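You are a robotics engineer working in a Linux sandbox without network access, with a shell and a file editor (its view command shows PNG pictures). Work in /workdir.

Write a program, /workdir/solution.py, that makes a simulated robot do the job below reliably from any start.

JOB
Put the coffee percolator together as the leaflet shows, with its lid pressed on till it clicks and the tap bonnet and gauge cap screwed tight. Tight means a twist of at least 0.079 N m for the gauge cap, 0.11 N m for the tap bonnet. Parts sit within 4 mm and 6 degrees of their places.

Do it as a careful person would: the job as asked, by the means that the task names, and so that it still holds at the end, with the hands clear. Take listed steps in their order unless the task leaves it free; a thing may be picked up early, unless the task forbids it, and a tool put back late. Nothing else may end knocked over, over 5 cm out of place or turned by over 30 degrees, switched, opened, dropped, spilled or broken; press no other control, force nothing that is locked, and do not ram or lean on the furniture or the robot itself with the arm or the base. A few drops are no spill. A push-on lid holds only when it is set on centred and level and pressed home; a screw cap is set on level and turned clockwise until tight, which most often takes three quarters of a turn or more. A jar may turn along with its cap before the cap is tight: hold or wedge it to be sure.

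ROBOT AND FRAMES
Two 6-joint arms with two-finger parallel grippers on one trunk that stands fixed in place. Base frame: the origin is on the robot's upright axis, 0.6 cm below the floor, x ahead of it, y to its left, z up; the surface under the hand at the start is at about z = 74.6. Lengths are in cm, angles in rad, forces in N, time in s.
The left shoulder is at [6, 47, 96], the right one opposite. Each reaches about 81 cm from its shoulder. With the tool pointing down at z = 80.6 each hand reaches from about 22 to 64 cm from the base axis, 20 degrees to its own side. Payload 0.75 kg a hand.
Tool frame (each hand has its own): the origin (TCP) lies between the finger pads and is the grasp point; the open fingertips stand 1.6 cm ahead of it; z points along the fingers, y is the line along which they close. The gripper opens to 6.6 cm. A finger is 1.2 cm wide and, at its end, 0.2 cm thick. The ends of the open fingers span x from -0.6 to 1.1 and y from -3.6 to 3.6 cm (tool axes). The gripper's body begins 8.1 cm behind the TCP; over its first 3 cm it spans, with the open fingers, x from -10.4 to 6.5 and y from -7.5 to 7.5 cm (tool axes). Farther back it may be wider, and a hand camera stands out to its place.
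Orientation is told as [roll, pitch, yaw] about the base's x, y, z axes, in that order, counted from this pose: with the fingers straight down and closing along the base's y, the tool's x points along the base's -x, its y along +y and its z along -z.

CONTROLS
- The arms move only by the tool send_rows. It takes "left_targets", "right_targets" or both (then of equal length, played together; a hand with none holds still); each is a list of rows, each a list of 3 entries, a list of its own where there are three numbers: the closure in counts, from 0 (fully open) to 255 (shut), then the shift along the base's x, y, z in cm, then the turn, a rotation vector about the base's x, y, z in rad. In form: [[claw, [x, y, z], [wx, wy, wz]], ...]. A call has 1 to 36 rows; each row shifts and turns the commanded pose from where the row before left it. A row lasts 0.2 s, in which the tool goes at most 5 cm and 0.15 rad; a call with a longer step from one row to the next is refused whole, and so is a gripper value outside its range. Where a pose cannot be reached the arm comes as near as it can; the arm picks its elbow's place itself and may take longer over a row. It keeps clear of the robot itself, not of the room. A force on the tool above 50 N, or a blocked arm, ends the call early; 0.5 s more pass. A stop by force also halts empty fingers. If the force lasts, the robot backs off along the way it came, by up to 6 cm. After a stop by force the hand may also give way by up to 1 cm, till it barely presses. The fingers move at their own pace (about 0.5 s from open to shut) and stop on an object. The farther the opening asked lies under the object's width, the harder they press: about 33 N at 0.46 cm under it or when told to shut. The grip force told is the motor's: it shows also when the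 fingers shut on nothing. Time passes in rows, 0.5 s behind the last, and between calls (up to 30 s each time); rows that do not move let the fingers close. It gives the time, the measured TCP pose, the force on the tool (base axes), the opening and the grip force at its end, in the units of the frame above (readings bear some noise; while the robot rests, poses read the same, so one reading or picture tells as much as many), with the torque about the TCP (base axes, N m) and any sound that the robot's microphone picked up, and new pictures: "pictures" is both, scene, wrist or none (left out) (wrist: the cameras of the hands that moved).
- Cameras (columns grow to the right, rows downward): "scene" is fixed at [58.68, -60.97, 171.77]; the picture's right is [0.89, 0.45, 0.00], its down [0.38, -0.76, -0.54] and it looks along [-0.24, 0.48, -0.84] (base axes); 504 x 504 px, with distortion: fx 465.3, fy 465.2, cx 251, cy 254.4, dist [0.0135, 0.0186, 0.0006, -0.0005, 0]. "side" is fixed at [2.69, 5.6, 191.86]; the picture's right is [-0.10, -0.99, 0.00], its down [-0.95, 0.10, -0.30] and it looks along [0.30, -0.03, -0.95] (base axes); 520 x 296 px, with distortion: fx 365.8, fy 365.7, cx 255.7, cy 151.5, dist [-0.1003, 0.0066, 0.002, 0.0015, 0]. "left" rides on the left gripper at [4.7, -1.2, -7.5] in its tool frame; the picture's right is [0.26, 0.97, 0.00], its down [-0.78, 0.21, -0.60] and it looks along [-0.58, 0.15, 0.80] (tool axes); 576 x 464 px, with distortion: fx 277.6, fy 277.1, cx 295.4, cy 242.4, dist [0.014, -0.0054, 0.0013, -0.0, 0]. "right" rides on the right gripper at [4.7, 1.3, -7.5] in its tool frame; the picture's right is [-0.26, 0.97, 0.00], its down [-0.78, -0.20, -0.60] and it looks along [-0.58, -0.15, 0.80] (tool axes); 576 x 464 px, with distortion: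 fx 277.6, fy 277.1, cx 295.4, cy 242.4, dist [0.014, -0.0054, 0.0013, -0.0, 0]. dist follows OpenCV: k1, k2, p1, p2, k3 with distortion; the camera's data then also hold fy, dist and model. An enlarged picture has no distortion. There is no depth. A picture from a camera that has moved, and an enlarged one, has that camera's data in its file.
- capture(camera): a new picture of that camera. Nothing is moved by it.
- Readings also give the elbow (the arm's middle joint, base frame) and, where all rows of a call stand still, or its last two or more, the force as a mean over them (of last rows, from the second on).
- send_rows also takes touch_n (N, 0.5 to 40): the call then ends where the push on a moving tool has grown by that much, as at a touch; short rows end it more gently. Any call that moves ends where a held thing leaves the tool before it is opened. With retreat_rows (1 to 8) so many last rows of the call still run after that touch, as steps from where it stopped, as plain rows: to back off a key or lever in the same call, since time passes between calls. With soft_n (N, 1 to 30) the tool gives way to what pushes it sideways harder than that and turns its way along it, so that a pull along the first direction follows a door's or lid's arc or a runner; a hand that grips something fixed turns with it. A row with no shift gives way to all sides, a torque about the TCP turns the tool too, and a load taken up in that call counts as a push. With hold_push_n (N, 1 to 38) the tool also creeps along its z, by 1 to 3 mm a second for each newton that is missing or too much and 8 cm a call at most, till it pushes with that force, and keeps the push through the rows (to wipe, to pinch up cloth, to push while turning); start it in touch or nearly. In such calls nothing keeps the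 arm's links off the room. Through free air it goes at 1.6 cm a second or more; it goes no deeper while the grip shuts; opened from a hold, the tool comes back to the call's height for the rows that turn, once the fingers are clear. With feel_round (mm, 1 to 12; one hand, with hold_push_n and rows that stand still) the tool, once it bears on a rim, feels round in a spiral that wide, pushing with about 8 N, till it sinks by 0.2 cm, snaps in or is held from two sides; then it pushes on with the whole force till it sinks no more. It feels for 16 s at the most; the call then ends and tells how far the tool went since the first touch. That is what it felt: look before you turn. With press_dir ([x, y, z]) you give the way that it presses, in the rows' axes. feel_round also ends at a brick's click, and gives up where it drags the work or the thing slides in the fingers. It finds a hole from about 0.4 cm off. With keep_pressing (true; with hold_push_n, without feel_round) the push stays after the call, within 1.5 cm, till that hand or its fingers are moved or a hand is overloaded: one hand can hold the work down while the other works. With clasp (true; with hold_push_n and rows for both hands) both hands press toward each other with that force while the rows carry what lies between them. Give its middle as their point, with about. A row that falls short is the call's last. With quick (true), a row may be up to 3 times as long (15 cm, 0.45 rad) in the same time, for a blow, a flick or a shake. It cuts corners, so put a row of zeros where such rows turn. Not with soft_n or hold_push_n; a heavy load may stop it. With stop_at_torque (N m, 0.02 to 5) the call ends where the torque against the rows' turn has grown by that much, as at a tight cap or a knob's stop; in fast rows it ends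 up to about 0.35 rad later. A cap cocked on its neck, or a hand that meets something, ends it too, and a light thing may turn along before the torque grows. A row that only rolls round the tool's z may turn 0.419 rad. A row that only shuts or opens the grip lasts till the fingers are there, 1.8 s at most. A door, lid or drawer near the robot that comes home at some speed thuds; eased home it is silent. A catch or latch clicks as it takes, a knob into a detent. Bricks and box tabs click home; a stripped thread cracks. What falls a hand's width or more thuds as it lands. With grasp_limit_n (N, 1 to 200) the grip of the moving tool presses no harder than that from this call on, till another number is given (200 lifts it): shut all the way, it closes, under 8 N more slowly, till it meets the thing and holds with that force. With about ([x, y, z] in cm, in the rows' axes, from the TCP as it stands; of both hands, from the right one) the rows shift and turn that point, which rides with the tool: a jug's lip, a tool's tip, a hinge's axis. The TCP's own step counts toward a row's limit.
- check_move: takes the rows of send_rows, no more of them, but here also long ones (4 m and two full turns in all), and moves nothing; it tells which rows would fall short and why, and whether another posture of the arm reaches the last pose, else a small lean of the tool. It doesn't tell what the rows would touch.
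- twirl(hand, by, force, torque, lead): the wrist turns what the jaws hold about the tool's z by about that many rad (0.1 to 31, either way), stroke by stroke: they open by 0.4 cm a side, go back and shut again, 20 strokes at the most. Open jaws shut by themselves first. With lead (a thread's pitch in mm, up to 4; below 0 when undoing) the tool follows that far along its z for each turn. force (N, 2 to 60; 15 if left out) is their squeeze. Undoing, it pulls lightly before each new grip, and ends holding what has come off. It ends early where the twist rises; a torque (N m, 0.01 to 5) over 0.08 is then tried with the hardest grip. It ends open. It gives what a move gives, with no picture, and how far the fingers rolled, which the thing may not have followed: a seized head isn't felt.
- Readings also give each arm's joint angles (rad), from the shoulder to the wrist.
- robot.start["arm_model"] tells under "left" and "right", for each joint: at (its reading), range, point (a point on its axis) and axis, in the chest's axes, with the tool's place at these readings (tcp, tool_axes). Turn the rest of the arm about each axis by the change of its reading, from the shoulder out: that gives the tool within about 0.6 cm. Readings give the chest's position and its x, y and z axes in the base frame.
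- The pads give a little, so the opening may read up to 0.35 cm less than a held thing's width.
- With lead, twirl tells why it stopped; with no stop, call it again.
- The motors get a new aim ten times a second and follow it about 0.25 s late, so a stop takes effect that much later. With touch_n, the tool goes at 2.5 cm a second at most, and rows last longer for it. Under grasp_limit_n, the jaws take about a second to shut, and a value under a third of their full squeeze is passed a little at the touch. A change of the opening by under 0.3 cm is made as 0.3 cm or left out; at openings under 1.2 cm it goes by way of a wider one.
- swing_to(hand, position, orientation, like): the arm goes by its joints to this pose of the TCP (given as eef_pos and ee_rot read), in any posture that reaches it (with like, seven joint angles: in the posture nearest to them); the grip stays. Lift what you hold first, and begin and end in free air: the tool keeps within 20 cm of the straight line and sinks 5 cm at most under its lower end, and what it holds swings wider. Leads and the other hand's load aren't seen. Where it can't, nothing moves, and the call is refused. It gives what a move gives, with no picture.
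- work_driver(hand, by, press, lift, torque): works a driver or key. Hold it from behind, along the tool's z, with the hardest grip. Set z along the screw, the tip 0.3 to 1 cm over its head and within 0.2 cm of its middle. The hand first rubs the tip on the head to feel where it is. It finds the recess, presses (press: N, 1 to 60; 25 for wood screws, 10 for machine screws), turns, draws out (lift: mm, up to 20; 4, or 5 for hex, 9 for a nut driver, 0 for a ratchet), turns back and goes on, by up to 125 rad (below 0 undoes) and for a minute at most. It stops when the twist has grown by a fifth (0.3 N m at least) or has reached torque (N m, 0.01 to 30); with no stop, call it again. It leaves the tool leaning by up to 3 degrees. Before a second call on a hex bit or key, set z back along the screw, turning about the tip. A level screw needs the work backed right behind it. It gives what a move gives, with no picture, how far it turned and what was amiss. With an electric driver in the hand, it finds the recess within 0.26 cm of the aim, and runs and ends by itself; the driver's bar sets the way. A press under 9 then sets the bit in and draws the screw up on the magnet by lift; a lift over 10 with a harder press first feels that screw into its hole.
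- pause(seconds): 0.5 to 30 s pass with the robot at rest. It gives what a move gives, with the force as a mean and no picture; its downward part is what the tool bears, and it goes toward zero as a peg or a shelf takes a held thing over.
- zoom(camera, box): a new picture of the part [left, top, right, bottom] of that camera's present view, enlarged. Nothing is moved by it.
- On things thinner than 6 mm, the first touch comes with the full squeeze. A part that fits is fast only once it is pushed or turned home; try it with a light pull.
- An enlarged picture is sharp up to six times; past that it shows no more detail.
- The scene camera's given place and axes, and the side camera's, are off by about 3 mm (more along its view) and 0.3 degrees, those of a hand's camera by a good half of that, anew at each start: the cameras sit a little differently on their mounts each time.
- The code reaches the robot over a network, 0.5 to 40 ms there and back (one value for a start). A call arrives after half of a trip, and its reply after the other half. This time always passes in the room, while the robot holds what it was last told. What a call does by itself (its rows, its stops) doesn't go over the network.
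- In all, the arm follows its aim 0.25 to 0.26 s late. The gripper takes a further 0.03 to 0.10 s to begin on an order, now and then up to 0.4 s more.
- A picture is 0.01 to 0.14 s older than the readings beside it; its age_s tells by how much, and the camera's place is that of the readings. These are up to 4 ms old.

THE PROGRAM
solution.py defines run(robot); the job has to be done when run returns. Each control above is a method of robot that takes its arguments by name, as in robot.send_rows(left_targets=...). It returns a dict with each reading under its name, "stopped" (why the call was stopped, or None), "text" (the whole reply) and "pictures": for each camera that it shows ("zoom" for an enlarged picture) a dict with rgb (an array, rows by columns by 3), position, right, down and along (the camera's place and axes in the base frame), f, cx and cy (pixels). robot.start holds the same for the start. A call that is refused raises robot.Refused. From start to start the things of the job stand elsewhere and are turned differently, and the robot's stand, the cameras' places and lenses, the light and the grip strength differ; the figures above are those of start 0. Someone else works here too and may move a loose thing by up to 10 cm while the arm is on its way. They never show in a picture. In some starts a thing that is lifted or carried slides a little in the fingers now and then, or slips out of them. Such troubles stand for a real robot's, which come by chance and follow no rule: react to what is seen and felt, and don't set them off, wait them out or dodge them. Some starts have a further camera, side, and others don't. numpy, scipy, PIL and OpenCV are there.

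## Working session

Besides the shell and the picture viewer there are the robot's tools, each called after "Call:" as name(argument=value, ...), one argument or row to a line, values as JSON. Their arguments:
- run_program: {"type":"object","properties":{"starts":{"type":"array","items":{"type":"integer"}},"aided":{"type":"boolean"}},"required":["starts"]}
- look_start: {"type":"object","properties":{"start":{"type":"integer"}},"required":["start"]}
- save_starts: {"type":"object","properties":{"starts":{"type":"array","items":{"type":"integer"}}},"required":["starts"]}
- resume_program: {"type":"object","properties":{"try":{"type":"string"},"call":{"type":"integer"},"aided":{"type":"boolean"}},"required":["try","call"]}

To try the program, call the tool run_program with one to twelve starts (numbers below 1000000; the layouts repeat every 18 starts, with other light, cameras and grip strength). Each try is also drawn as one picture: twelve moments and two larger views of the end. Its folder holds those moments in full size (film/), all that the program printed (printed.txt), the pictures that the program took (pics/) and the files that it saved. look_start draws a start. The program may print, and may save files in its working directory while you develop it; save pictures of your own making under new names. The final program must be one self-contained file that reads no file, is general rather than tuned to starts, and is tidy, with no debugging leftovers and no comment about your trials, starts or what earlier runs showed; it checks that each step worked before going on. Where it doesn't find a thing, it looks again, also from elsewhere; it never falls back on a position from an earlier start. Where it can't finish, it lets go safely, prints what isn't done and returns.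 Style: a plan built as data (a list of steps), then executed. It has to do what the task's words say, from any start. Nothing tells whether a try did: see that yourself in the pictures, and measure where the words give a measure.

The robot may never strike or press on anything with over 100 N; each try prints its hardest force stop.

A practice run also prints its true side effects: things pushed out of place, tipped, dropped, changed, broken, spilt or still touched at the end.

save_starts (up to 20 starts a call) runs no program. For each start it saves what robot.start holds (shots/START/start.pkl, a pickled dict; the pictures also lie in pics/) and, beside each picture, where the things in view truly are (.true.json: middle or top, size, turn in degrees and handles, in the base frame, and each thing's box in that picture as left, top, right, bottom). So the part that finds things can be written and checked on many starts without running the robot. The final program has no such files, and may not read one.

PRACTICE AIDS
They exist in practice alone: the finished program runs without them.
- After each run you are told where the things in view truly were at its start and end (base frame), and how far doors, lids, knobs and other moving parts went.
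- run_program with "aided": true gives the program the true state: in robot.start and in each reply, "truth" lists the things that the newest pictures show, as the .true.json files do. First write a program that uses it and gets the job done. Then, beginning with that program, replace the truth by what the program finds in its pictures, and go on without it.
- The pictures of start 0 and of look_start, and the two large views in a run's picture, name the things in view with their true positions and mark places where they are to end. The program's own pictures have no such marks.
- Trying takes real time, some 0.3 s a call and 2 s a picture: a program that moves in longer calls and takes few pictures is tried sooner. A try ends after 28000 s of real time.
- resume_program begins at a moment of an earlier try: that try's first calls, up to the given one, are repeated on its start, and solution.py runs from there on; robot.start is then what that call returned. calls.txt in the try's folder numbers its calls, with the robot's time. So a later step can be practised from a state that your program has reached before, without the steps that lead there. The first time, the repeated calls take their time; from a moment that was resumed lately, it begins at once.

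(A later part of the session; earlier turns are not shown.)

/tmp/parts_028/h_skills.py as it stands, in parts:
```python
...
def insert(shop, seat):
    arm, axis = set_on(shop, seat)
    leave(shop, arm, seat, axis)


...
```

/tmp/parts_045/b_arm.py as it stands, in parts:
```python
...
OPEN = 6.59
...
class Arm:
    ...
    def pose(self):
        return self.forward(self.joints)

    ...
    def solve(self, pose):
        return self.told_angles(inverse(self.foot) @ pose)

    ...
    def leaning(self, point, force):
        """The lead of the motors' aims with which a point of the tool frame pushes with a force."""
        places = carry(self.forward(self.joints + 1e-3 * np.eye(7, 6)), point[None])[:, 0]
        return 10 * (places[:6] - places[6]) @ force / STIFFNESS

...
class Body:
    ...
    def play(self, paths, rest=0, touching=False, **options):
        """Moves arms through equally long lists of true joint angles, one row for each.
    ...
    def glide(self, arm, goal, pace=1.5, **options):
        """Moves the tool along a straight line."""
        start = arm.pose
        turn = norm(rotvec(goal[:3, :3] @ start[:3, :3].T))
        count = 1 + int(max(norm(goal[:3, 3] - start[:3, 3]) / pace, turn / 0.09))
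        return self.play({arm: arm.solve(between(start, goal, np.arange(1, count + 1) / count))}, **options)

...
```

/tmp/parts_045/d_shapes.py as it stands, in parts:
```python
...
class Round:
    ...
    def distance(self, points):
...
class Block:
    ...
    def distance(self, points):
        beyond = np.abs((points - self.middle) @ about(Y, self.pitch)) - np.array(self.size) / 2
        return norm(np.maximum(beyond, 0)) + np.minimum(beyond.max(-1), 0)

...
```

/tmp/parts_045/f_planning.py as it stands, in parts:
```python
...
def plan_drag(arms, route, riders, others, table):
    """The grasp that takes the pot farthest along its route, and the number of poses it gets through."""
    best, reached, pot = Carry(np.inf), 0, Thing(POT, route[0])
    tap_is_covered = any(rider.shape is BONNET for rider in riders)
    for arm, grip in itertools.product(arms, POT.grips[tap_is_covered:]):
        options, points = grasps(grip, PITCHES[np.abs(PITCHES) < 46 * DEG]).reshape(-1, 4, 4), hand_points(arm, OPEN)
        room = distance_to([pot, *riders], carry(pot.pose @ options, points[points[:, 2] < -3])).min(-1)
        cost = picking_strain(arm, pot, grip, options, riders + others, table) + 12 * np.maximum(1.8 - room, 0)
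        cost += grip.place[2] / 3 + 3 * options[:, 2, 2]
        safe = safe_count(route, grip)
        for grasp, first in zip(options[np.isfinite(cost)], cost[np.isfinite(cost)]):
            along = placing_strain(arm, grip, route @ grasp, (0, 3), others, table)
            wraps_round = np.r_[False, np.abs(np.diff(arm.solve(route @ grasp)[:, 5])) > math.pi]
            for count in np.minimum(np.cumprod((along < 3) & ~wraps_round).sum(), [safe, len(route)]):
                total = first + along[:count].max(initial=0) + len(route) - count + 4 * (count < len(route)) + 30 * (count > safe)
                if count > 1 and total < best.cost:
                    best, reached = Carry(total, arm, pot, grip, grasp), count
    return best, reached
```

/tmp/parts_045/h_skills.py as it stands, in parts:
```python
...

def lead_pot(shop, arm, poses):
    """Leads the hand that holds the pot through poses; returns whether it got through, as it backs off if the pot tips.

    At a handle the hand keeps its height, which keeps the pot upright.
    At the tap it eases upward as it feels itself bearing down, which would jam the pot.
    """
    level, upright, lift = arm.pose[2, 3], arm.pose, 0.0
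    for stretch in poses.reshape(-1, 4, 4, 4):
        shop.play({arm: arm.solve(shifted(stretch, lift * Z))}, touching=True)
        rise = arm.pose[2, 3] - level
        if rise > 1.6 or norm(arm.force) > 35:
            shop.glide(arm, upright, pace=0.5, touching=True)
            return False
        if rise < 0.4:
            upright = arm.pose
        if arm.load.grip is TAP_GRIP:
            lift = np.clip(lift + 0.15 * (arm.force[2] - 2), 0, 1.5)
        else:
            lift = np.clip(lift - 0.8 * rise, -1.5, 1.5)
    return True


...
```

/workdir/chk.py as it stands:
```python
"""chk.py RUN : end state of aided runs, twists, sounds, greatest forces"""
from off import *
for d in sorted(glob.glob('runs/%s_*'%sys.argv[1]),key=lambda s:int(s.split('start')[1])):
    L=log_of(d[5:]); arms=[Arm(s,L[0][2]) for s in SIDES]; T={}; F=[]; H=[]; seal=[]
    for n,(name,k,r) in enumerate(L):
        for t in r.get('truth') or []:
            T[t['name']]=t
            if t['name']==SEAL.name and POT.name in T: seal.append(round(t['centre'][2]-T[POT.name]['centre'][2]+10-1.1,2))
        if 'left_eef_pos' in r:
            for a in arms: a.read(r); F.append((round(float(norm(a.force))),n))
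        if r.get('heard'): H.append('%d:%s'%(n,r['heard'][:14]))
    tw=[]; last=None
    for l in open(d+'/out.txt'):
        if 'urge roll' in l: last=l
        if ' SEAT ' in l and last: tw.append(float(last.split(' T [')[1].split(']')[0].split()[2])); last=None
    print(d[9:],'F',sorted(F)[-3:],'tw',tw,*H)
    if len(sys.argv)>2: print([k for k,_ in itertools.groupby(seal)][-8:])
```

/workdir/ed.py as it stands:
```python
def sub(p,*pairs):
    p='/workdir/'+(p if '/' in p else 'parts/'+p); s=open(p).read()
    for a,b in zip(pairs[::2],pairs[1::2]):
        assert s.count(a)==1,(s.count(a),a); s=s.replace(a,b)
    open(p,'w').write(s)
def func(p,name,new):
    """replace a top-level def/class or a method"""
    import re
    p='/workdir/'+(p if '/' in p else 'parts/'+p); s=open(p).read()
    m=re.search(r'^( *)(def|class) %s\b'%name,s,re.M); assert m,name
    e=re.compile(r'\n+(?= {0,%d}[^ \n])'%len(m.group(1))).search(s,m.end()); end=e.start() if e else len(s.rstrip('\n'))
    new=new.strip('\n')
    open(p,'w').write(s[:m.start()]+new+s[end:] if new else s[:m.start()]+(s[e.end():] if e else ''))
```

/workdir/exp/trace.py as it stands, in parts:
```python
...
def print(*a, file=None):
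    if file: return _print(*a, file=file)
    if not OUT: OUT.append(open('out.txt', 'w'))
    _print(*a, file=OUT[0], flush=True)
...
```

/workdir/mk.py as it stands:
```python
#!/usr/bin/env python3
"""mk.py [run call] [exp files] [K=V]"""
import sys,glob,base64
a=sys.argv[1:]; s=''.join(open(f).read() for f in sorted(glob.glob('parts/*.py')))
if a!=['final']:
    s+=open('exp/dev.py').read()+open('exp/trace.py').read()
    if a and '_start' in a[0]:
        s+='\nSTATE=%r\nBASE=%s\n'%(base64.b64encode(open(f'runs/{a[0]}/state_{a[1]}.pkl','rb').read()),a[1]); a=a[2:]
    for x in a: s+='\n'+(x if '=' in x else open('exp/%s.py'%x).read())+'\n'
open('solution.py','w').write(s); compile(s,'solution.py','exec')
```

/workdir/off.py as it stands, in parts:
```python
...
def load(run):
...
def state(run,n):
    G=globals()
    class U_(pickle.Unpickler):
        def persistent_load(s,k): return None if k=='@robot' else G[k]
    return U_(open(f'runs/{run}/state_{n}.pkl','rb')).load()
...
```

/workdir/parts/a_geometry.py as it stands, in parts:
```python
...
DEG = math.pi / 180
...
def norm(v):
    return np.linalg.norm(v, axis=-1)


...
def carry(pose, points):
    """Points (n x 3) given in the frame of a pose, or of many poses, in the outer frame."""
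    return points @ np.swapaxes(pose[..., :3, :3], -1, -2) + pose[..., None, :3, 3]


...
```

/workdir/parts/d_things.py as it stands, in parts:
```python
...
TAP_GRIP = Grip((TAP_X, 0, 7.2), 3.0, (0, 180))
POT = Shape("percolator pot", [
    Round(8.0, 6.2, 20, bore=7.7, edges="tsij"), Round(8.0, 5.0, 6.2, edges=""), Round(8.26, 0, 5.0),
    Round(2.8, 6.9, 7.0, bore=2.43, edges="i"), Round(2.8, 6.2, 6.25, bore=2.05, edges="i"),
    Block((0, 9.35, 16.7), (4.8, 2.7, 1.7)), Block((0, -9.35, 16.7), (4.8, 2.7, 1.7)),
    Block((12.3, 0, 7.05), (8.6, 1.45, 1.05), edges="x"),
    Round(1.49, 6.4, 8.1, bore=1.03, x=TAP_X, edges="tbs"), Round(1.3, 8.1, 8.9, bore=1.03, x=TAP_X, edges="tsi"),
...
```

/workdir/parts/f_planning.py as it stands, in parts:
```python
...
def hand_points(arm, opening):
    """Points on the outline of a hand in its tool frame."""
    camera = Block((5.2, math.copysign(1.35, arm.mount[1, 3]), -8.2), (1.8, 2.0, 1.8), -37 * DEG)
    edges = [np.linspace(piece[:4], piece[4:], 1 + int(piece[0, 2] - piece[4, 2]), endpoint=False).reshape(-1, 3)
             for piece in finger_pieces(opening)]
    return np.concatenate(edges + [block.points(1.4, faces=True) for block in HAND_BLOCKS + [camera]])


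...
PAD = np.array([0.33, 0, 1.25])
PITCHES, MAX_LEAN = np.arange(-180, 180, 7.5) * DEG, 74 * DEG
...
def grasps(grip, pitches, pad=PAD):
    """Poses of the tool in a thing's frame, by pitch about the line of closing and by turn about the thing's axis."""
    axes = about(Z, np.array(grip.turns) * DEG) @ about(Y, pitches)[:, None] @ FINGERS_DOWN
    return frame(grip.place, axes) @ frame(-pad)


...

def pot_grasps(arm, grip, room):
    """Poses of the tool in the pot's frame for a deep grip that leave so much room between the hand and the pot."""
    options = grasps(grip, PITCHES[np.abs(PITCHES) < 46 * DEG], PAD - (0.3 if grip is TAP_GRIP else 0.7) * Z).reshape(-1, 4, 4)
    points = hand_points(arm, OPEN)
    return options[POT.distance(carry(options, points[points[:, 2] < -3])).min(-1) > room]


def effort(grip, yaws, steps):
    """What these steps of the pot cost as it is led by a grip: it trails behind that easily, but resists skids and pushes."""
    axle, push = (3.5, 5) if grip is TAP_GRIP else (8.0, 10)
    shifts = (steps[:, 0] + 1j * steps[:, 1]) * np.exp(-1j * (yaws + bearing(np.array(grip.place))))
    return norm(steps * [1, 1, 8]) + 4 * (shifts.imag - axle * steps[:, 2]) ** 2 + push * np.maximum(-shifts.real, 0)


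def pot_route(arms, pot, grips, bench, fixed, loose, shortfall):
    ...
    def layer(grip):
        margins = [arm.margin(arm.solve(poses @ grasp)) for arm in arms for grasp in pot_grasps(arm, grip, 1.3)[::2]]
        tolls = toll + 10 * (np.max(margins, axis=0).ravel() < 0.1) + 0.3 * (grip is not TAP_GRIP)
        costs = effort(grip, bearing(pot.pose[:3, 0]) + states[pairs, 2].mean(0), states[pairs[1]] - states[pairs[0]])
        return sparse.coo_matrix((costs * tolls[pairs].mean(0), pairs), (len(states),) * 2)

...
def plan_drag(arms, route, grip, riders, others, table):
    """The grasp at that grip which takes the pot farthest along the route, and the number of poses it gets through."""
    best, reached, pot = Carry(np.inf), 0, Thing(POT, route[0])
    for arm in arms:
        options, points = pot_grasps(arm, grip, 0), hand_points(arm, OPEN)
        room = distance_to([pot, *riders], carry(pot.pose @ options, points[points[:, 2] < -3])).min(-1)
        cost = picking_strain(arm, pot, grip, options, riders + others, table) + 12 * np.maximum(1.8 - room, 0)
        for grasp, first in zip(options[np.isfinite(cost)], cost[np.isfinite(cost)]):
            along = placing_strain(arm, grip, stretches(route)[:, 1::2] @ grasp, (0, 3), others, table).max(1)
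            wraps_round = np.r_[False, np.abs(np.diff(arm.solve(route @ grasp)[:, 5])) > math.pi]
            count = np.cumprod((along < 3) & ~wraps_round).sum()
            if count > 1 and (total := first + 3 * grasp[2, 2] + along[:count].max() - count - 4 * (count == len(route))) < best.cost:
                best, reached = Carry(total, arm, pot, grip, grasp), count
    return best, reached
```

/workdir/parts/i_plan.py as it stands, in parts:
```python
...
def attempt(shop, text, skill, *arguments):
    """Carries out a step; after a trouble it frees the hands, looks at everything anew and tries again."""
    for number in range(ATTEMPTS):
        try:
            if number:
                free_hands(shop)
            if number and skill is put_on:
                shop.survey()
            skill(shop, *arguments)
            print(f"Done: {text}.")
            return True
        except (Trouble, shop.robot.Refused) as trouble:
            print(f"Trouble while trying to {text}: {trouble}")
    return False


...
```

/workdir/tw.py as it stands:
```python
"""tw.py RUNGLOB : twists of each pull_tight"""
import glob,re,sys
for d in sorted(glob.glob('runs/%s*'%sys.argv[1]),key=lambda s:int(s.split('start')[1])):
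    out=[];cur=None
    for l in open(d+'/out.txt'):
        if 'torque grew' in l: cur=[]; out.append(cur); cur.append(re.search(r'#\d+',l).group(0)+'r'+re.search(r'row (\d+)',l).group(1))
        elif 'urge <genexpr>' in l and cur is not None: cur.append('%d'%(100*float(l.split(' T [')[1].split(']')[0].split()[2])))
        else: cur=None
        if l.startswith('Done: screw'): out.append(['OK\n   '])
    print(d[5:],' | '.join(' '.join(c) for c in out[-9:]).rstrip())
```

```bash
cd /workdir && python3 - <<'E'
from ed import *
sub('parts/f_planning.py','''    options = grasps(grip, PITCHES[np.abs(PITCHES) < 46 * DEG], PAD - (0.3 if grip is TAP_GRIP else 0.7) * Z).reshape(-1, 4, 4)
    points = hand_points(arm, OPEN)
    return''','''    options, points = grasps(grip, PITCHES[np.abs(PITCHES) < 46 * DEG]).reshape(-1, 4, 4), hand_points(arm, OPEN)
    return''','for a deep grip that leave','for a grip that leave','(3.5, 5) if grip is TAP_GRIP else (8.0, 10)','(4.5, 5) if grip is TAP_GRIP else (7.5, 10)',
'pot_grasps(arm, grip, 0)','pot_grasps(arm, grip, 0.7)')
func('parts/h_skills.py','lead_pot','''
def lead_pot(shop, arm, poses):
    """Leads the hand that holds the pot through stretches of poses, and backs off if the pot jams or tips.

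    The soft arm leans into the drag that it feels. It also bears some of the pot's weight, since bearing down would
    jam that; most at a handle, which is high enough to tip it otherwise.
    """
    wanted, most = (2.5, 30) if arm.load.grip is TAP_GRIP else (5.5, 18)
    level, easy, lift, drag = arm.pose[2, 3], arm.pose, wanted, np.zeros(3)
    for stretch in poses:
        shop.play({arm: arm.solve(stretch) + arm.leaning(PAD, lift * Z - 0.7 * drag)}, touching=True)
        rise, drag = arm.pose[2, 3] - level, arm.force * [1, 1, 0]
        if abs(rise) > 1.8 or norm(drag) > most:
            return shop.glide(arm, easy, pace=0.5, touching=True)
        if abs(rise) < 1 and norm(drag) < 0.6 * most:
            easy = arm.pose
        lift = np.clip(lift + 0.5 * (wanted + arm.force[2]) - 4 * max(rise - 0.6, 0), wanted - 2, wanted + 4)
''')
E
python3 - <<'E'
import sys; sys.path.insert(0,'/workdir')
from off import *
shop=state('047_start204',16)[0]
for g in POT.grips[:2]:
  for arm in shop.arms[:1]:
    P=PITCHES[np.abs(PITCHES)<46*DEG]; o=grasps(g,P); pts=hand_points(arm,OPEN)
    print(POT.distance(carry(o,pts[pts[:,2]<-3])).min(-1).T)
E
grep "#31 hold" runs/047_start204/out.txt; (./d > v/dd.txt 2>&1 &) ; sleep 560
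```

```text
[[-0.14 -0.11 -0.15 -0.19 -0.12 -0.12 -0.08  0.14  1.36  2.7   4.    4.5   4.52]
 [ 4.75  4.75  4.47  3.1   2.02  0.95 -0.03 -0.17 -0.3  -0.21 -0.11 -0.11 -0.15]]
[[-0.01 -0.06  0.4   0.92  1.24  1.62  2.06  2.54  3.03  3.52  4.02  4.51  4.47]
 [ 4.39  4.21  3.71  3.22  2.74  2.27  1.86  1.48  1.12  0.51 -0.07  0.16 -0.13]]
  #31 hold right percolator pot pitch 8 opening 2.97 q [ 0.77  0.64  1.42 -0.1   0.98  0.7 ]
```

```bash
cd /workdir; while pgrep -f dry.py >/dev/null; do sleep 5; done; cat v/d0.txt v/d1.txt | tr -s ' ' | sed -E 's/ ([TH][lr][0-9/@]+) \1/ *\1/g'
```

```text
0 0 ok cpu 42 pot [40. 0.] -116 tap in 6 drops 0 picks 10 bonnR12 *Hl5/11@0 *Hl7/7@0
1 0 ok cpu 58 pot [40. -2.] -120 tap in 5 drops 0 picks 11 *Tl12/16@0 *Tr5/5@4
2 0 ok cpu 151 pot [32. -6.] -74 tap in 17 drops 0 picks 12 *Hr9/9@0 *Tr2/2@6
3 0 ok cpu 51 pot [39. -1.] -115 tap in 6 drops 0 picks 10 bonnR14 noH *Tl13/17@0 *Tr5/5@0
4 0 ok cpu 76 pot [49. -2.] -168 tap in -2 drops 0 picks 12 Hl2/3@0 *Hr10/12@0 *Hl3/3@0 *Tr4/10@4 Tr2/8@4 *Hr9/9@4 *Hl4/4@4 *Tr6/6@4 *Hr4/6@7
5 0 ok cpu 47 pot [41. -1.] -126 tap in 4 drops 0 picks 10 *Hl9/9@0 *Tr5/5@4
6 0 ok cpu 66 pot [46. -6.] -86 tap in 13 drops 0 picks 10 bonnR10 *Tr5/5@0 *Hl4/9@0 *Hl6/6@0 *Hl5/5@3 *Tr5/5@3 *Tr6/6@4
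7 0 ok cpu 95 pot [40. -2.] 176 tap in 2 drops 0 picks 11 *Tr8/8@1 *Hl5/5@3
8 0 ok cpu 54 pot [40. 1.] -109 tap in 5 drops 0 picks 11 *Tr4/4@0 *Hl4/11@0 *Hl8/8@0
9 0 ok cpu 51 pot [39. 1.] -147 tap in 1 drops 0 picks 10 *Hl6/6@0 *Tr4/4@4
10 0 ok cpu 72 pot [45. -1.] -125 tap in 6 drops 0 picks 12 *Tr4/4@0 *Hl9/9@0
11 0 ok cpu 53 pot [41. 1.] -174 tap in -5 drops 0 picks 10 bonnR7 *Tl3/3@0 *Hl7/7@0 *Tr4/4@4 *Tr5/5@5
12 0 ok cpu 55 pot [43. 2.] -129 tap in -3 drops 0 picks 11 Tl2/12@0 *Hl9/9@0 *Tr5/5@4
13 0 ok cpu 53 pot [42. -2.] -127 tap in -1 drops 0 picks 10 bonnR7 *Tr6/6@0 *Hl8/8@0 *Hl3/3@1
14 0 ok cpu 66 pot [42. 1.] -136 tap in 5 drops 0 picks 11 *Tr13/13@0
 HIT surroundings right engage/line_up/glance_at_seat/sight_seat/look_round/go/go -0.68
15 0 ok cpu 65 pot [42. 1.] -131 tap in -1 drops 0 picks 10 bonnR8 Tl3/14@0 noH noH Tl3/14@0 Tl2/12@0 *Hl8/8@0 *Tr5/5@4
16 0 ok cpu 62 pot [43. 1.] -112 tap in 12 drops 0 picks 11 spriL7 *Hl7/7@0 *Tr2/2@6
17 0 ok cpu 81 pot [42. 2.] -168 tap in -1 drops 0 picks 11 *Tr8/8@4 *Tr5/5@6
```

```bash
cd /workdir && python3 - <<'E'
from ed import *
sub('parts/f_planning.py','def pot_grasps(arm, grip, room):','def pot_grasps(arm, grip):','that leave so much room between','that leave room between','.min(-1) > room]','.min(-1) > 1.1]','pot_grasps(arm, grip, 1.3)','pot_grasps(arm, grip)','pot_grasps(arm, grip, 0.7)','pot_grasps(arm, grip)')
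E
./mk.py neg; OMP_NUM_THREADS=1 python3 dry.py 6 6 & OMP_NUM_THREADS=1 python3 dry.py 4 4; wait
```

```text
6 0 ok cpu 69 pot [46. -6.] -86 tap in 13 drops 0 picks 10 bonnR10 Tr5/5@0 Tr5/5@0 Hl4/9@0 Hl4/9@0 Hl6/6@0 Hl6/6@0 Hl5/5@3 Hl5/5@3 Tr5/5@3 Tr5/5@3 Tr6/6@4 Tr6/6@4
4 0 ok cpu 74 pot [49. -2.] -168 tap in -2 drops 0 picks 12 Hl2/3@0 Hr10/12@0 Hr10/12@0 Hl3/3@0 Hl3/3@0 Tr4/10@4 Tr4/10@4 Tr2/8@4 Hr9/9@4 Hr9/9@4 Hl4/4@4 Hl4/4@4 Tr6/6@4 Tr6/6@4 Hr4/6@7 Hr4/6@7
```

Call:
run_program(
  starts=[204,224,232,233,234,235,236,237,238,239],
  aided=true,
)

```text
start 204: the program ran to its end; ended at 1711 s after 840 calls; force stops 0; side effects: none; picture: runs/048_start204/film.png
truly, at the start (base frame, cm): percolator pot middle [56.0, -11.4, 84.0], turned -84.0 degrees; pump stem middle [40.0, 7.7, 80.7], turned -63.0 degrees; stem spring middle [37.6, 15.5, 75.1], turned 114.0 degrees; coffee basket middle [51.6, 10.6, 76.2], turned -82.0 degrees; water spreader middle [47.7, 26.6, 74.7], turned -39.0 degrees; gauge tube middle [57.4, -54.2, 79.7], turned -68.0 degrees; tap seal middle [38.7, -21.8, 75.1], turned 93.0 degrees; percolator lid middle [52.2, -33.9, 76.3], turned 93.0 degrees; gauge cap middle [43.8, -51.6, 75.1], turned -32.0 degrees; tap bonnet middle [39.7, -29.0, 75.8], turned 97.0 degrees
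truly, at the end (base frame, cm): percolator pot middle [39.2, -3.6, 84.0], turned -37.0 degrees; pump stem middle [42.3, 0.5, 86.7], turned -94.0 degrees; stem spring middle [42.3, 0.4, 85.6], turned -31.0 degrees; coffee basket middle [42.2, 0.4, 88.9], turned -49.0 degrees; water spreader middle [42.3, 0.4, 91.9], turned -123.0 degrees; gauge tube middle [35.1, -9.1, 87.2], turned -112.0 degrees; tap seal middle [31.7, -13.5, 82.7], turned -127.0 degrees; percolator lid middle [42.3, 0.5, 95.5], turned 68.0 degrees; gauge cap middle [35.1, -9.1, 91.7], turned 165.0 degrees; tap bonnet middle [31.7, -13.5, 84.7], turned 22.0 degrees

start 224: the program ran to its end; ended at 1500 s after 754 calls; force stops 0; side effects: none; picture: runs/048_start224/film.png
truly, at the start (base frame, cm): percolator pot middle [54.6, -4.9, 84.6], turned -91.0 degrees; pump stem middle [35.2, 14.4, 81.3], turned -39.0 degrees; stem spring middle [33.7, -6.0, 75.7], turned -68.0 degrees; coffee basket middle [47.0, 16.1, 76.8], turned -69.0 degrees; water spreader middle [38.5, 34.0, 75.3], turned -131.0 degrees; gauge tube middle [44.9, -46.3, 80.3], turned -73.0 degrees; tap seal middle [38.8, -42.7, 75.7], turned -91.0 degrees; percolator lid middle [45.0, -26.9, 76.9], turned 89.0 degrees; gauge cap middle [30.7, -24.9, 75.7], turned -88.0 degrees; tap bonnet middle [36.7, -53.6, 76.4], turned -19.0 degrees; tube holder middle [44.9, -46.3, 76.1], turned -73.0 degrees; leaflet middle [66.0, -40.6, 87.8], turned 92.0 degrees
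truly, at the end (base frame, cm): percolator pot middle [36.3, -1.3, 84.6], turned -73.0 degrees; pump stem middle [41.3, 0.2, 87.3], turned -10.0 degrees; stem spring middle [41.3, 0.2, 86.2], turned -75.0 degrees; coffee basket middle [41.3, 0.2, 89.5], turned -10.0 degrees; water spreader middle [41.3, 0.1, 92.5], turned -56.0 degrees; gauge tube middle [29.7, -3.2, 87.8], turned 45.0 degrees; tap seal middle [24.5, -4.8, 83.3], turned -53.0 degrees; percolator lid middle [41.2, 0.2, 96.1], turned -120.0 degrees; gauge cap middle [29.7, -3.2, 92.3], turned 104.0 degrees; tap bonnet middle [24.5, -4.8, 85.3], turned 129.0 degrees; tube holder middle [44.9, -46.3, 76.1], turned -73.0 degrees

start 232: the program ran to its end; ended at 1767 s after 828 calls; force stops 0; side effects: none; picture: runs/048_start232/film.png
truly, at the start (base frame, cm): percolator pot middle [45.9, -1.4, 83.6], turned -94.0 degrees; pump stem middle [30.4, 17.2, 80.3], turned 151.0 degrees; stem spring middle [28.4, 4.0, 74.7], turned 17.0 degrees; coffee basket middle [43.4, 19.9, 75.8], turned 73.0 degrees; water spreader middle [42.5, 37.7, 74.3], turned -93.0 degrees; gauge tube middle [48.3, -40.2, 79.3], turned -90.0 degrees; tap seal middle [38.2, -46.4, 74.7], turned 103.0 degrees; percolator lid middle [38.2, -25.7, 75.9], turned 92.0 degrees; gauge cap middle [37.6, -38.9, 74.7], turned -84.0 degrees; tap bonnet middle [27.0, -6.5, 75.4], turned 78.0 degrees; tube holder middle [48.3, -40.2, 75.1], turned -90.0 degrees
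truly, at the end (base frame, cm): percolator pot middle [41.5, -5.7, 83.6], turned -16.0 degrees; stem spring middle [43.0, -0.8, 85.2], turned -127.0 degrees; coffee basket middle [43.1, -0.8, 88.5], turned 72.0 degrees; water spreader middle [43.1, -0.9, 91.5], turned 114.0 degrees; gauge tube middle [39.5, -12.4, 86.8], turned 31.0 degrees; tap seal middle [38.0, -17.6, 82.4], turned 51.0 degrees; percolator lid middle [43.0, -0.8, 95.1], turned -119.0 degrees; gauge cap middle [39.6, -12.3, 91.3], turned 19.0 degrees; tap bonnet middle [38.0, -17.6, 84.3], turned 163.0 degrees; tube holder middle [48.3, -40.2, 75.1], turned -90.0 degrees
truly, parts that move: stand mixer head turns from 0 (shut) to 50 (open) degrees: -0 at the start, -0 to -0 on the way, -0 at the end

start 233: the program ran to its end; ended at 1495 s after 726 calls; force stops 0; side effects: none; picture: runs/048_start233/film.png
truly, at the start (base frame, cm): percolator pot middle [47.7, 8.8, 84.4], turned -83.0 degrees; pump stem middle [27.3, 23.4, 81.1], turned 65.0 degrees; stem spring middle [42.8, 36.9, 75.5], turned 72.0 degrees; coffee basket middle [38.9, 27.1, 76.6], turned 99.0 degrees; water spreader middle [33.9, 46.5, 75.1], turned 49.0 degrees; gauge tube middle [47.1, -33.8, 80.1], turned -101.0 degrees; tap seal middle [28.5, 4.9, 75.5], turned -160.0 degrees; percolator lid middle [39.9, -18.2, 76.7], turned 94.0 degrees; gauge cap middle [40.3, -36.1, 75.5], turned -7.0 degrees; tap bonnet middle [27.5, 10.7, 76.2], turned -78.0 degrees; leaflet middle [58.9, 46.6, 87.6], turned -85.0 degrees; tube holder middle [47.1, -33.8, 75.9], turned -101.0 degrees; leaflet middle [64.4, -27.2, 87.6], turned 95.0 degrees
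truly, at the end (base frame, cm): percolator pot middle [36.6, 2.1, 84.4], turned -74.0 degrees; pump stem middle [41.6, 3.5, 87.1], turned -103.0 degrees; coffee basket middle [41.6, 3.4, 89.3], turned -112.0 degrees; water spreader middle [41.6, 3.4, 92.3], turned 164.0 degrees; gauge tube middle [30.0, 0.3, 87.6], turned -44.0 degrees; tap seal middle [24.7, -1.3, 83.1], turned 169.0 degrees; percolator lid middle [41.5, 3.5, 95.9], turned -46.0 degrees; gauge cap middle [30.0, 0.3, 92.1], turned -162.0 degrees; tap bonnet middle [24.7, -1.2, 85.1], turned 46.0 degrees; tube holder middle [47.1, -33.8, 75.9], turned -101.0 degrees; leaflet middle [58.9, 46.6, 87.6], turned -85.0 degrees

start 234: the program ran to its end; ended at 1693 s after 946 calls; force stops 0; side effects: none; picture: runs/048_start234/film.png
truly, at the start (base frame, cm): percolator pot middle [49.8, -0.7, 84.6], turned -96.0 degrees; pump stem middle [35.6, 30.5, 81.4], turned -108.0 degrees; stem spring middle [29.3, 10.7, 75.7], turned 29.0 degrees; coffee basket middle [44.0, 19.8, 76.9], turned -177.0 degrees; water spreader middle [46.3, 34.0, 75.3], turned 74.0 degrees; gauge tube middle [48.0, -38.4, 80.3], turned -93.0 degrees; tap seal middle [38.3, -42.0, 75.7], turned 46.0 degrees; percolator lid middle [43.1, -22.9, 76.9], turned 88.0 degrees; gauge cap middle [43.0, -47.7, 75.7], turned 136.0 degrees; tap bonnet middle [33.1, -36.0, 76.4], turned -12.0 degrees; tube holder middle [48.0, -38.4, 76.1], turned -93.0 degrees; leaflet middle [62.1, -37.5, 87.9], turned 88.0 degrees
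truly, at the end (base frame, cm): percolator pot middle [37.6, -3.6, 84.6], turned -32.0 degrees; pump stem middle [40.4, 0.8, 87.4], turned 114.0 degrees; coffee basket middle [40.4, 0.8, 89.5], turned -72.0 degrees; water spreader middle [40.4, 0.8, 92.5], turned -89.0 degrees; gauge tube middle [34.0, -9.3, 87.8], turned 45.0 degrees; percolator lid middle [40.4, 0.8, 96.1], turned -137.0 degrees; gauge cap middle [34.0, -9.4, 92.3], turned 75.0 degrees; tap bonnet middle [31.1, -14.0, 85.3], turned -166.0 degrees; tube holder middle [47.9, -38.4, 76.1], turned -93.0 degrees

start 235: the program ran to its end; ended at 1541 s after 767 calls; force stops 0; side effects: none; picture: runs/048_start235/film.png
truly, at the start (base frame, cm): percolator pot middle [53.0, -0.1, 83.5], turned -98.0 degrees; pump stem middle [30.9, 33.9, 80.3], turned 62.0 degrees; coffee basket middle [41.7, 22.1, 75.8], turned -99.0 degrees; water spreader middle [39.6, 45.8, 74.2], turned -153.0 degrees; gauge tube middle [49.3, -40.3, 79.2], turned -97.0 degrees; tap seal middle [34.0, -40.5, 74.6], turned -123.0 degrees; percolator lid middle [39.8, -24.3, 75.8], turned 89.0 degrees; gauge cap middle [43.9, -49.5, 74.6], turned 82.0 degrees; tap bonnet middle [40.1, -41.2, 75.3], turned -23.0 degrees; tube holder middle [49.3, -40.3, 75.0], turned -97.0 degrees
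truly, at the end (base frame, cm): percolator pot middle [36.6, -3.9, 83.5], turned -27.0 degrees; pump stem middle [39.0, 0.7, 86.3], turned 129.0 degrees; coffee basket middle [39.0, 0.8, 88.5], turned -36.0 degrees; water spreader middle [39.0, 0.8, 91.4], turned -1.0 degrees; gauge tube middle [33.5, -9.9, 86.7], turned -89.0 degrees; tap seal middle [31.0, -14.9, 82.3], turned 30.0 degrees; percolator lid middle [39.0, 0.7, 95.0], turned -44.0 degrees; gauge cap middle [33.5, -10.0, 91.2], turned -41.0 degrees; tap bonnet middle [30.9, -14.9, 84.2], turned -161.0 degrees; tube holder middle [49.4, -40.3, 75.0], turned -97.0 degrees
truly, parts that move: stand mixer head turns from 0 (shut) to 50 (open) degrees: -0 at the start, -0 to -0 on the way, -0 at the end

start 236: the program ran to its end; ended at 1542 s after 744 calls; force stops 0; side effects: none; picture: runs/048_start236/film.png
truly, at the start (base frame, cm): percolator pot middle [49.1, -5.3, 84.1], turned 86.0 degrees; pump stem middle [28.7, 19.0, 80.9], turned 144.0 degrees; stem spring middle [31.3, 7.2, 75.2], turned -128.0 degrees; coffee basket middle [39.9, 13.3, 76.4], turned -93.0 degrees; water spreader middle [35.7, 36.8, 74.8], turned 31.0 degrees; gauge tube middle [41.5, -43.8, 79.8], turned -93.0 degrees; tap seal middle [26.1, 7.0, 75.2], turned 140.0 degrees; percolator lid middle [33.9, -29.5, 76.4], turned 91.0 degrees; gauge cap middle [34.0, -45.6, 75.2], turned -57.0 degrees; tap bonnet middle [33.8, -52.5, 75.9], turned 180.0 degrees; leaflet middle [56.1, -41.1, 87.4], turned 89.0 degrees; leaflet middle [57.7, 32.9, 87.4], turned -91.0 degrees; tube holder middle [41.5, -43.8, 75.6], turned -93.0 degrees; brass cross middle [67.1, -15.0, 77.2], turned 89.0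 degrees
truly, at the end (base frame, cm): percolator pot middle [34.3, -8.8, 84.1], turned 25.0 degrees; pump stem middle [32.1, -4.1, 86.9], turned 32.0 degrees; coffee basket middle [32.1, -4.2, 89.1], turned -52.0 degrees; water spreader middle [32.1, -4.2, 92.0], turned -152.0 degrees; gauge tube middle [37.2, -15.0, 87.3], turned 31.0 degrees; tap seal middle [39.5, -20.0, 82.9], turned -130.0 degrees; percolator lid middle [32.1, -4.2, 95.6], turned -49.0 degrees; gauge cap middle [37.2, -15.0, 91.8], turned 60.0 degrees; tap bonnet middle [39.5, -20.0, 84.8], turned -35.0 degrees; tube holder middle [41.5, -43.8, 75.6], turned -93.0 degrees; leaflet middle [56.4, -40.8, 87.4], turned 88.0 degrees; stand mixer cord middle [38.5, 87.3, 92.9]
truly, parts that move: stand mixer head turns from 0 (shut) to 50 (open) degrees: -0 at the start, -0 to -0 on the way, -0 at the end; stand mixer beater turns from 0 (shut) to 180 (open) degrees: 0 at the start, 0 to 0 on the way, 0 at the end

start 237: the program ran to its end; ended at 1857 s after 866 calls; force stops 0; side effects: none; picture: runs/048_start237/film.png
truly, at the start (base frame, cm): percolator pot middle [53.0, -0.1, 84.8], turned -92.0 degrees; pump stem middle [34.0, 33.2, 81.6], turned -170.0 degrees; stem spring middle [35.2, 22.6, 75.9], turned 110.0 degrees; coffee basket middle [45.3, 23.0, 77.1], turned -66.0 degrees; water spreader middle [41.1, 45.1, 75.5], turned -15.0 degrees; gauge tube middle [45.3, -40.6, 80.5], turned -105.0 degrees; tap seal middle [42.5, -46.9, 75.9], turned 112.0 degrees; percolator lid middle [42.7, -24.3, 77.1], turned 87.0 degrees; gauge cap middle [33.0, -39.6, 75.9], turned 97.0 degrees; tap bonnet middle [28.9, -27.6, 76.6], turned -128.0 degrees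; tube holder middle [45.3, -40.6, 76.3], turned -105.0 degrees
truly, at the end (base frame, cm): percolator pot middle [37.6, -4.4, 84.8], turned -25.0 degrees; pump stem middle [39.7, 0.3, 87.6], turned -88.0 degrees; coffee basket middle [39.7, 0.3, 89.8], turned -89.0 degrees; water spreader middle [39.7, 0.3, 92.7], turned 142.0 degrees; gauge tube middle [34.8, -10.6, 88.0], turned 176.0 degrees; tap seal middle [32.5, -15.5, 83.6], turned 59.0 degrees; percolator lid middle [39.8, 0.3, 96.3], turned -130.0 degrees; gauge cap middle [34.8, -10.6, 92.5], turned 150.0 degrees; tap bonnet middle [32.5, -15.6, 85.5], turned -21.0 degrees; tube holder middle [45.3, -40.6, 76.3], turned -105.0 degrees

start 238: the program ran to its end; ended at 1850 s after 844 calls; force stops 0; side effects: none; picture: runs/048_start238/film.png
truly, at the start (base frame, cm): percolator pot middle [58.2, 6.0, 84.2], turned 92.0 degrees; pump stem middle [34.4, 24.1, 81.0], turned 119.0 degrees; stem spring middle [40.3, 16.1, 75.3], turned 173.0 degrees; coffee basket middle [47.0, 27.5, 76.5], turned 178.0 degrees; water spreader middle [41.3, 47.8, 74.9], turned 99.0 degrees; gauge tube middle [51.0, -30.4, 79.9], turned -83.0 degrees; tap seal middle [39.6, 3.8, 75.3], turned -34.0 degrees; percolator lid middle [43.1, -17.4, 76.5], turned 98.0 degrees; gauge cap middle [50.7, -41.3, 75.3], turned 14.0 degrees; tap bonnet middle [39.8, -3.9, 76.0], turned 171.0 degrees; tube holder middle [51.0, -30.4, 75.7], turned -83.0 degrees
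truly, at the end (base frame, cm): percolator pot middle [42.1, 0.0, 84.2], turned -6.0 degrees; pump stem middle [42.6, 5.1, 87.0], turned -19.0 degrees; coffee basket middle [42.6, 5.1, 89.1], turned -134.0 degrees; water spreader middle [42.6, 5.1, 92.1], turned -76.0 degrees; gauge tube middle [41.4, -6.9, 87.4], turned 5.0 degrees; percolator lid middle [42.6, 5.1, 95.7], turned 176.0 degrees; gauge cap middle [41.3, -6.8, 91.9], turned 134.0 degrees; tap bonnet middle [40.8, -12.3, 84.9], turned -125.0 degrees

start 239: the program ran to its end; ended at 1424 s after 698 calls; force stops 0; side effects: none; picture: runs/048_start239/film.png
truly, at the start (base frame, cm): percolator pot middle [52.4, 5.1, 84.4], turned -85.0 degrees; pump stem middle [34.0, -2.9, 81.2], turned -136.0 degrees; stem spring middle [28.2, 20.2, 75.5], turned 165.0 degrees; coffee basket middle [38.8, 23.1, 76.7], turned -1.0 degrees; water spreader middle [37.2, 39.5, 75.1], turned 163.0 degrees; gauge tube middle [47.9, -38.7, 80.1], turned -106.0 degrees; tap seal middle [32.7, -39.1, 75.5], turned 40.0 degrees; percolator lid middle [44.5, -22.0, 76.7], turned 91.0 degrees; gauge cap middle [47.2, -45.2, 75.5], turned 156.0 degrees; tap bonnet middle [31.3, -21.4, 76.2], turned -55.0 degrees; tube holder middle [47.9, -38.7, 75.9], turned -106.0 degrees
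truly, at the end (base frame, cm): percolator pot middle [38.5, -5.1, 84.4], turned -32.0 degrees; pump stem middle [41.3, -0.7, 87.2], turned 173.0 degrees; coffee basket middle [41.3, -0.6, 89.3], turned 85.0 degrees; water spreader middle [41.3, -0.7, 92.3], turned -22.0 degrees; gauge tube middle [34.9, -11.0, 87.6], turned -74.0 degrees; percolator lid middle [41.2, -0.7, 95.9], turned -138.0 degrees; gauge cap middle [34.9, -10.9, 92.1], turned 103.0 degrees; tap bonnet middle [32.1, -15.6, 85.1], turned -65.0 degrees; tube holder middle [47.8, -38.7, 75.9], turned -106.0 degrees
```

```bash
cd /workdir; python3 td6.py 048; grep -H Trouble runs/048_*/out.txt | sed 's/Trouble while trying to//' | cut -c10-170
```

```text
204 T#30 d6 hand-4 pot2 sw7 F15 t0 | T#62 d12 hand87 pot79 sw10 F15 t3 | H#83 d5 hand9 pot9 sw1 F14 t1 | T#209 d3 hand-3 pot6 sw9 F14 t3 | T#224 d2 hand-4 pot5 sw9 F14 t4 | H#241 d4 hand-13 pot-14 sw1 F13 t4 | H#375 d10 hand-23 pot-27 sw4 F13 t3
224 T#47 d16 hand18 pot15 sw3 F8 t1 | H#65 d4 hand10 pot10 sw0 F8 t1
232 H#33 d18 hand60 pot59 sw1 F8 t2 | T#104 d8 hand11 pot20 sw9 F11 t3 | T#284 d9 hand-20 pot-19 sw1 F6 t1 | T#409 d9 hand20 pot25 sw5 F9 t2
233 T#273 d22 hand41 pot41 sw1 F11 t1 | H#407 d9 hand-31 pot-31 sw1 F12 t0
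234 H#30 d10 hand29 pot29 sw0 F8 t3 | H#54 d14 hand40 pot40 sw1 F8 t2
235 T#33 d6 hand5 pot2 sw4 F14 t0 | H#61 d21 hand76 pot72 sw4 F11 t1 | T#293 d4 hand1 pot1 sw0 F12 t0
236 H#36 d20 hand-61 pot-62 sw1 F9 t1 | H#261 d3 hand10 pot10 sw1 F10 t0 | H#418 d3 hand-10 pot-10 sw1 F8 t1
237 T#32 d8 hand4 pot2 sw2 F11 t0 | H#56 d20 hand71 pot70 sw1 F10 t1
238 H#38 d16 hand-79 pot-77 sw2 F9 t4 | H#370 d22 hand-62 pot-67 sw6 F10 t1 | T#448 d12 hand22 pot21 sw1 F10 t1 | H#707 d0 hand-1 pot0 sw1 F14 t8 | H#724 d0 hand-1 pot-1 sw0 F12 t8 | H#742 d9 hand21 pot22 sw1 F13 t4
239 H#35 d20 hand61 pot60 sw1 F9 t1 | T#257 d8 hand-0 pot-1 sw1 F7 t0
start204/out.txt: slide the basket onto the stem: stopped in row 5 (left hand): the held thing left the tool; the commanded pose is now the measured one
start224/out.txt: lay the spreader on the basket: the water spreader is no longer where it was seen
start232/out.txt: screw the tap bonnet tight: the tap bonnet is no longer where it was seen
start232/out.txt: screw the tap bonnet tight: the tap bonnet is no longer where it was seen
start233/out.txt: slide the basket onto the stem: the coffee basket is no longer where it was seen
start235/out.txt: screw the tap bonnet tight: the tap bonnet is no longer where it was seen
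start237/out.txt: screw the tap bonnet tight: the tap bonnet is no longer where it was seen
start237/out.txt: slide the gauge tube into its sockets: the gauge tube doesn't sit in its place
start237/out.txt: slide the gauge tube into its sockets: the gauge tube doesn't sit in its place
start237/out.txt: slide the gauge tube into its sockets: the gauge tube doesn't sit in its place
start238/out.txt: lay the spreader on the basket: stopped in row 6 (left hand): the held thing left the tool; the commanded pose is now the measured one
start238/out.txt: screw the tap bonnet tight: the tap bonnet is no longer where it was seen
start239/out.txt: screw the gauge cap tight: the gauge cap is no longer where it was seen
```

```bash
cd /workdir; cp -r parts /tmp/parts_048; wc -l parts/*; grep SEAT runs/048_start237/out.txt | head -30; grep -H Trouble runs/048_*/out.txt | cut -c1-200
```

```text
   106 parts/a_geometry.py
   243 parts/b_arm.py
   160 parts/c_view.py
   210 parts/d_shapes.py
    98 parts/d_things.py
   137 parts/e_fitting.py
   146 parts/e_search.py
   299 parts/f_planning.py
   149 parts/g_shop.py
   709 parts/h_skills.py
    52 parts/i_plan.py
  2309 total
  #107 SEAT pump stem [-0.02 -0.   -0.  ] 0.2 true (array([0.  , 0.05, 6.05]), 0)
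  #162 SEAT stem spring [-0.1   0.01  0.04] 0.4 true (array([ 0.04, -0.04, 10.58]), 0)
  #217 SEAT coffee basket [-0.06 -0.04  0.01] 0.3 true (array([ 0.04, -0.04, 12.75]), 0)
  #267 SEAT water spreader [ 0.09 -0.01  0.01] 0.3 true (array([ 0.  ,  0.05, 17.2 ]), 0)
  #319 SEAT percolator lid [-0.02  0.03 -0.  ] 0.3 true (array([ 0.  ,  0.05, 19.2 ]), 0)
  #378 SEAT tap seal [ 0.03  0.04 -0.1 ] 1.4 true (array([17.45, -0.1 ,  7.8 ]), 1)
  #575 SEAT tap bonnet [-0.22 -0.03  0.07] 0.6 true (array([17.45, -0.1 ,  8.25]), 0)
  #628 SEAT gauge tube [0.23 0.33 1.01] 3.2 true (array([11.84,  0.04,  9.  ]), 4)
  #656 SEAT gauge tube [0.32 0.21 0.99] 3.1 true (array([11.84,  0.04,  9.  ]), 4)
  #674 SEAT gauge tube [0.32 0.36 0.89] 3.5 true (array([11.84,  0.04,  9.  ]), 4)
  #701 SEAT gauge tube [0.33 0.27 1.  ] 3.4 true (array([11.84,  0.04,  9.  ]), 4)
  #721 SEAT gauge tube [-0.12  0.16  0.92] 1.5 true (array([11.84,  0.04,  9.  ]), 4)
  #749 SEAT gauge tube [0.32 0.35 0.89] 3.5 true (array([11.84,  0.04,  9.  ]), 4)
  #771 SEAT gauge tube [-0.05 -0.04 -0.03] 0.2 true (array([11.97, -0.01,  8.  ]), 0)
  #863 SEAT gauge cap [-0.01  0.02  0.02] 0.2 true (array([11.93,  0.08, 16.65]), 0)
runs/048_start204/out.txt:Trouble while trying to slide the basket onto the stem: stopped in row 5 (left hand): the held thing left the tool; the commanded pose is now the measured one
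runs/048_start224/out.txt:Trouble while trying to lay the spreader on the basket: the water spreader is no longer where it was seen
runs/048_start232/out.txt:Trouble while trying to screw the tap bonnet tight: the tap bonnet is no longer where it was seen
runs/048_start232/out.txt:Trouble while trying to screw the tap bonnet tight: the tap bonnet is no longer where it was seen
runs/048_start233/out.txt:Trouble while trying to slide the basket onto the stem: the coffee basket is no longer where it was seen
runs/048_start235/out.txt:Trouble while trying to screw the tap bonnet tight: the tap bonnet is no longer where it was seen
runs/048_start237/out.txt:Trouble while trying to screw the tap bonnet tight: the tap bonnet is no longer where it was seen
runs/048_start237/out.txt:Trouble while trying to slide the gauge tube into its sockets: the gauge tube doesn't sit in its place
runs/048_start237/out.txt:Trouble while trying to slide the gauge tube into its sockets: the gauge tube doesn't sit in its place
runs/048_start237/out.txt:Trouble while trying to slide the gauge tube into its sockets: the gauge tube doesn't sit in its place
runs/048_start238/out.txt:Trouble while trying to lay the spreader on the basket: stopped in row 6 (left hand): the held thing left the tool; the commanded pose is now the measured one
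runs/048_start238/out.txt:Trouble while trying to screw the tap bonnet tight: the tap bonnet is no longer where it was seen
runs/048_start239/out.txt:Trouble while trying to screw the gauge cap tight: the gauge cap is no longer where it was seen
```

```bash
cd /workdir; python3 tw.py 048 2>&1 | tail -30 | cut -c1-200; python3 chk.py 048 2>&1 | tail -30 | cut -c1-200
```

```text
048_start204 #599r6 | #666r15 -13 23 48 | OK
    | #823r14 -13 15 46 | OK
048_start224 #529r7 -12 11 3 8 4 6 8 10 7 | #546r3 -19 6 8 7 3 6 11 9 9 | #564r3 -13 7 10 10 6 4 11 11 6 8 | #574r21 -19 14 13 12 19 14 17 26 24 21 25 24 23 25 42 | OK
    | #735r17 -13 12 9 36 | OK
048_start232 #599r32 -9 7 6 6 6 3 9 4 | #617r4 -14 8 5 4 4 3 3 5 | #625r11 -15 13 10 14 13 16 15 18 21 18 19 31 | OK
    | #799r6 -17 14 15 14 15 20 20 16 2 15 6 4 17 26 33 | OK
048_start233 #495r5 | #560r22 -15 32 | OK
    | #657r5 | #709r15 -8 17 20 64 | OK
048_start234 #702r4 -8 4 5 8 4 6 4 6 | #718r3 -13 2 2 8 6 3 6 9 | #726r5 -1 4 4 5 8 5 4 5 | #734r4 -12 -1 4 5 3 6 5 8 | #742r4 -13 6 2 5 5 3 7 2 | #757r3 -9 6 11 12 10 12 13 15 18 34 | OK
    | #930r12 -10 18 44 | OK
048_start235 #521r6 | #590r11 -13 12 18 17 18 13 16 19 21 21 21 23 25 52 | OK
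    | #749r16 -11 11 25 57 | OK
048_start236 #507r5 | #567r21 -17 13 14 12 16 15 31 | OK
    | #675r8 | #678r4 | #726r24 -14 15 40 | OK
048_start237 #483r7 | #553r19 -14 12 11 9 11 11 17 17 16 15 28 46 | OK
    | #850r14 -12 5 38 | OK
048_start238 #576r5 | #628r13 -17 24 21 16 22 38 | OK
    | #827r13 -12 31 50 | OK
048_start239 #485r28 -19 12 20 19 18 21 17 21 33 | OK
    | #681r18 -10 14 44 | OK
start204 F [(15, 55), (15, 473), (19, 474)] tw [] 474:snap
start224 F [(13, 415), (14, 353), (18, 354)] tw [] 354:snap
start232 F [(15, 328), (17, 509), (19, 329)] tw [] 329:snap
start233 F [(14, 456), (15, 316), (19, 317)] tw [] 317:snap
start234 F [(12, 460), (14, 318), (19, 319)] tw [] 319:snap
start235 F [(14, 533), (16, 434), (17, 342)] tw [] 342:snap
start236 F [(22, 445), (22, 446), (27, 470)] tw [] 300:snap
start237 F [(13, 363), (16, 308), (19, 309)] tw [] 309:snap
start238 F [(14, 339), (14, 704), (20, 340)] tw [] 340:snap
start239 F [(12, 477), (16, 302), (19, 303)] tw [] 303:snap
```

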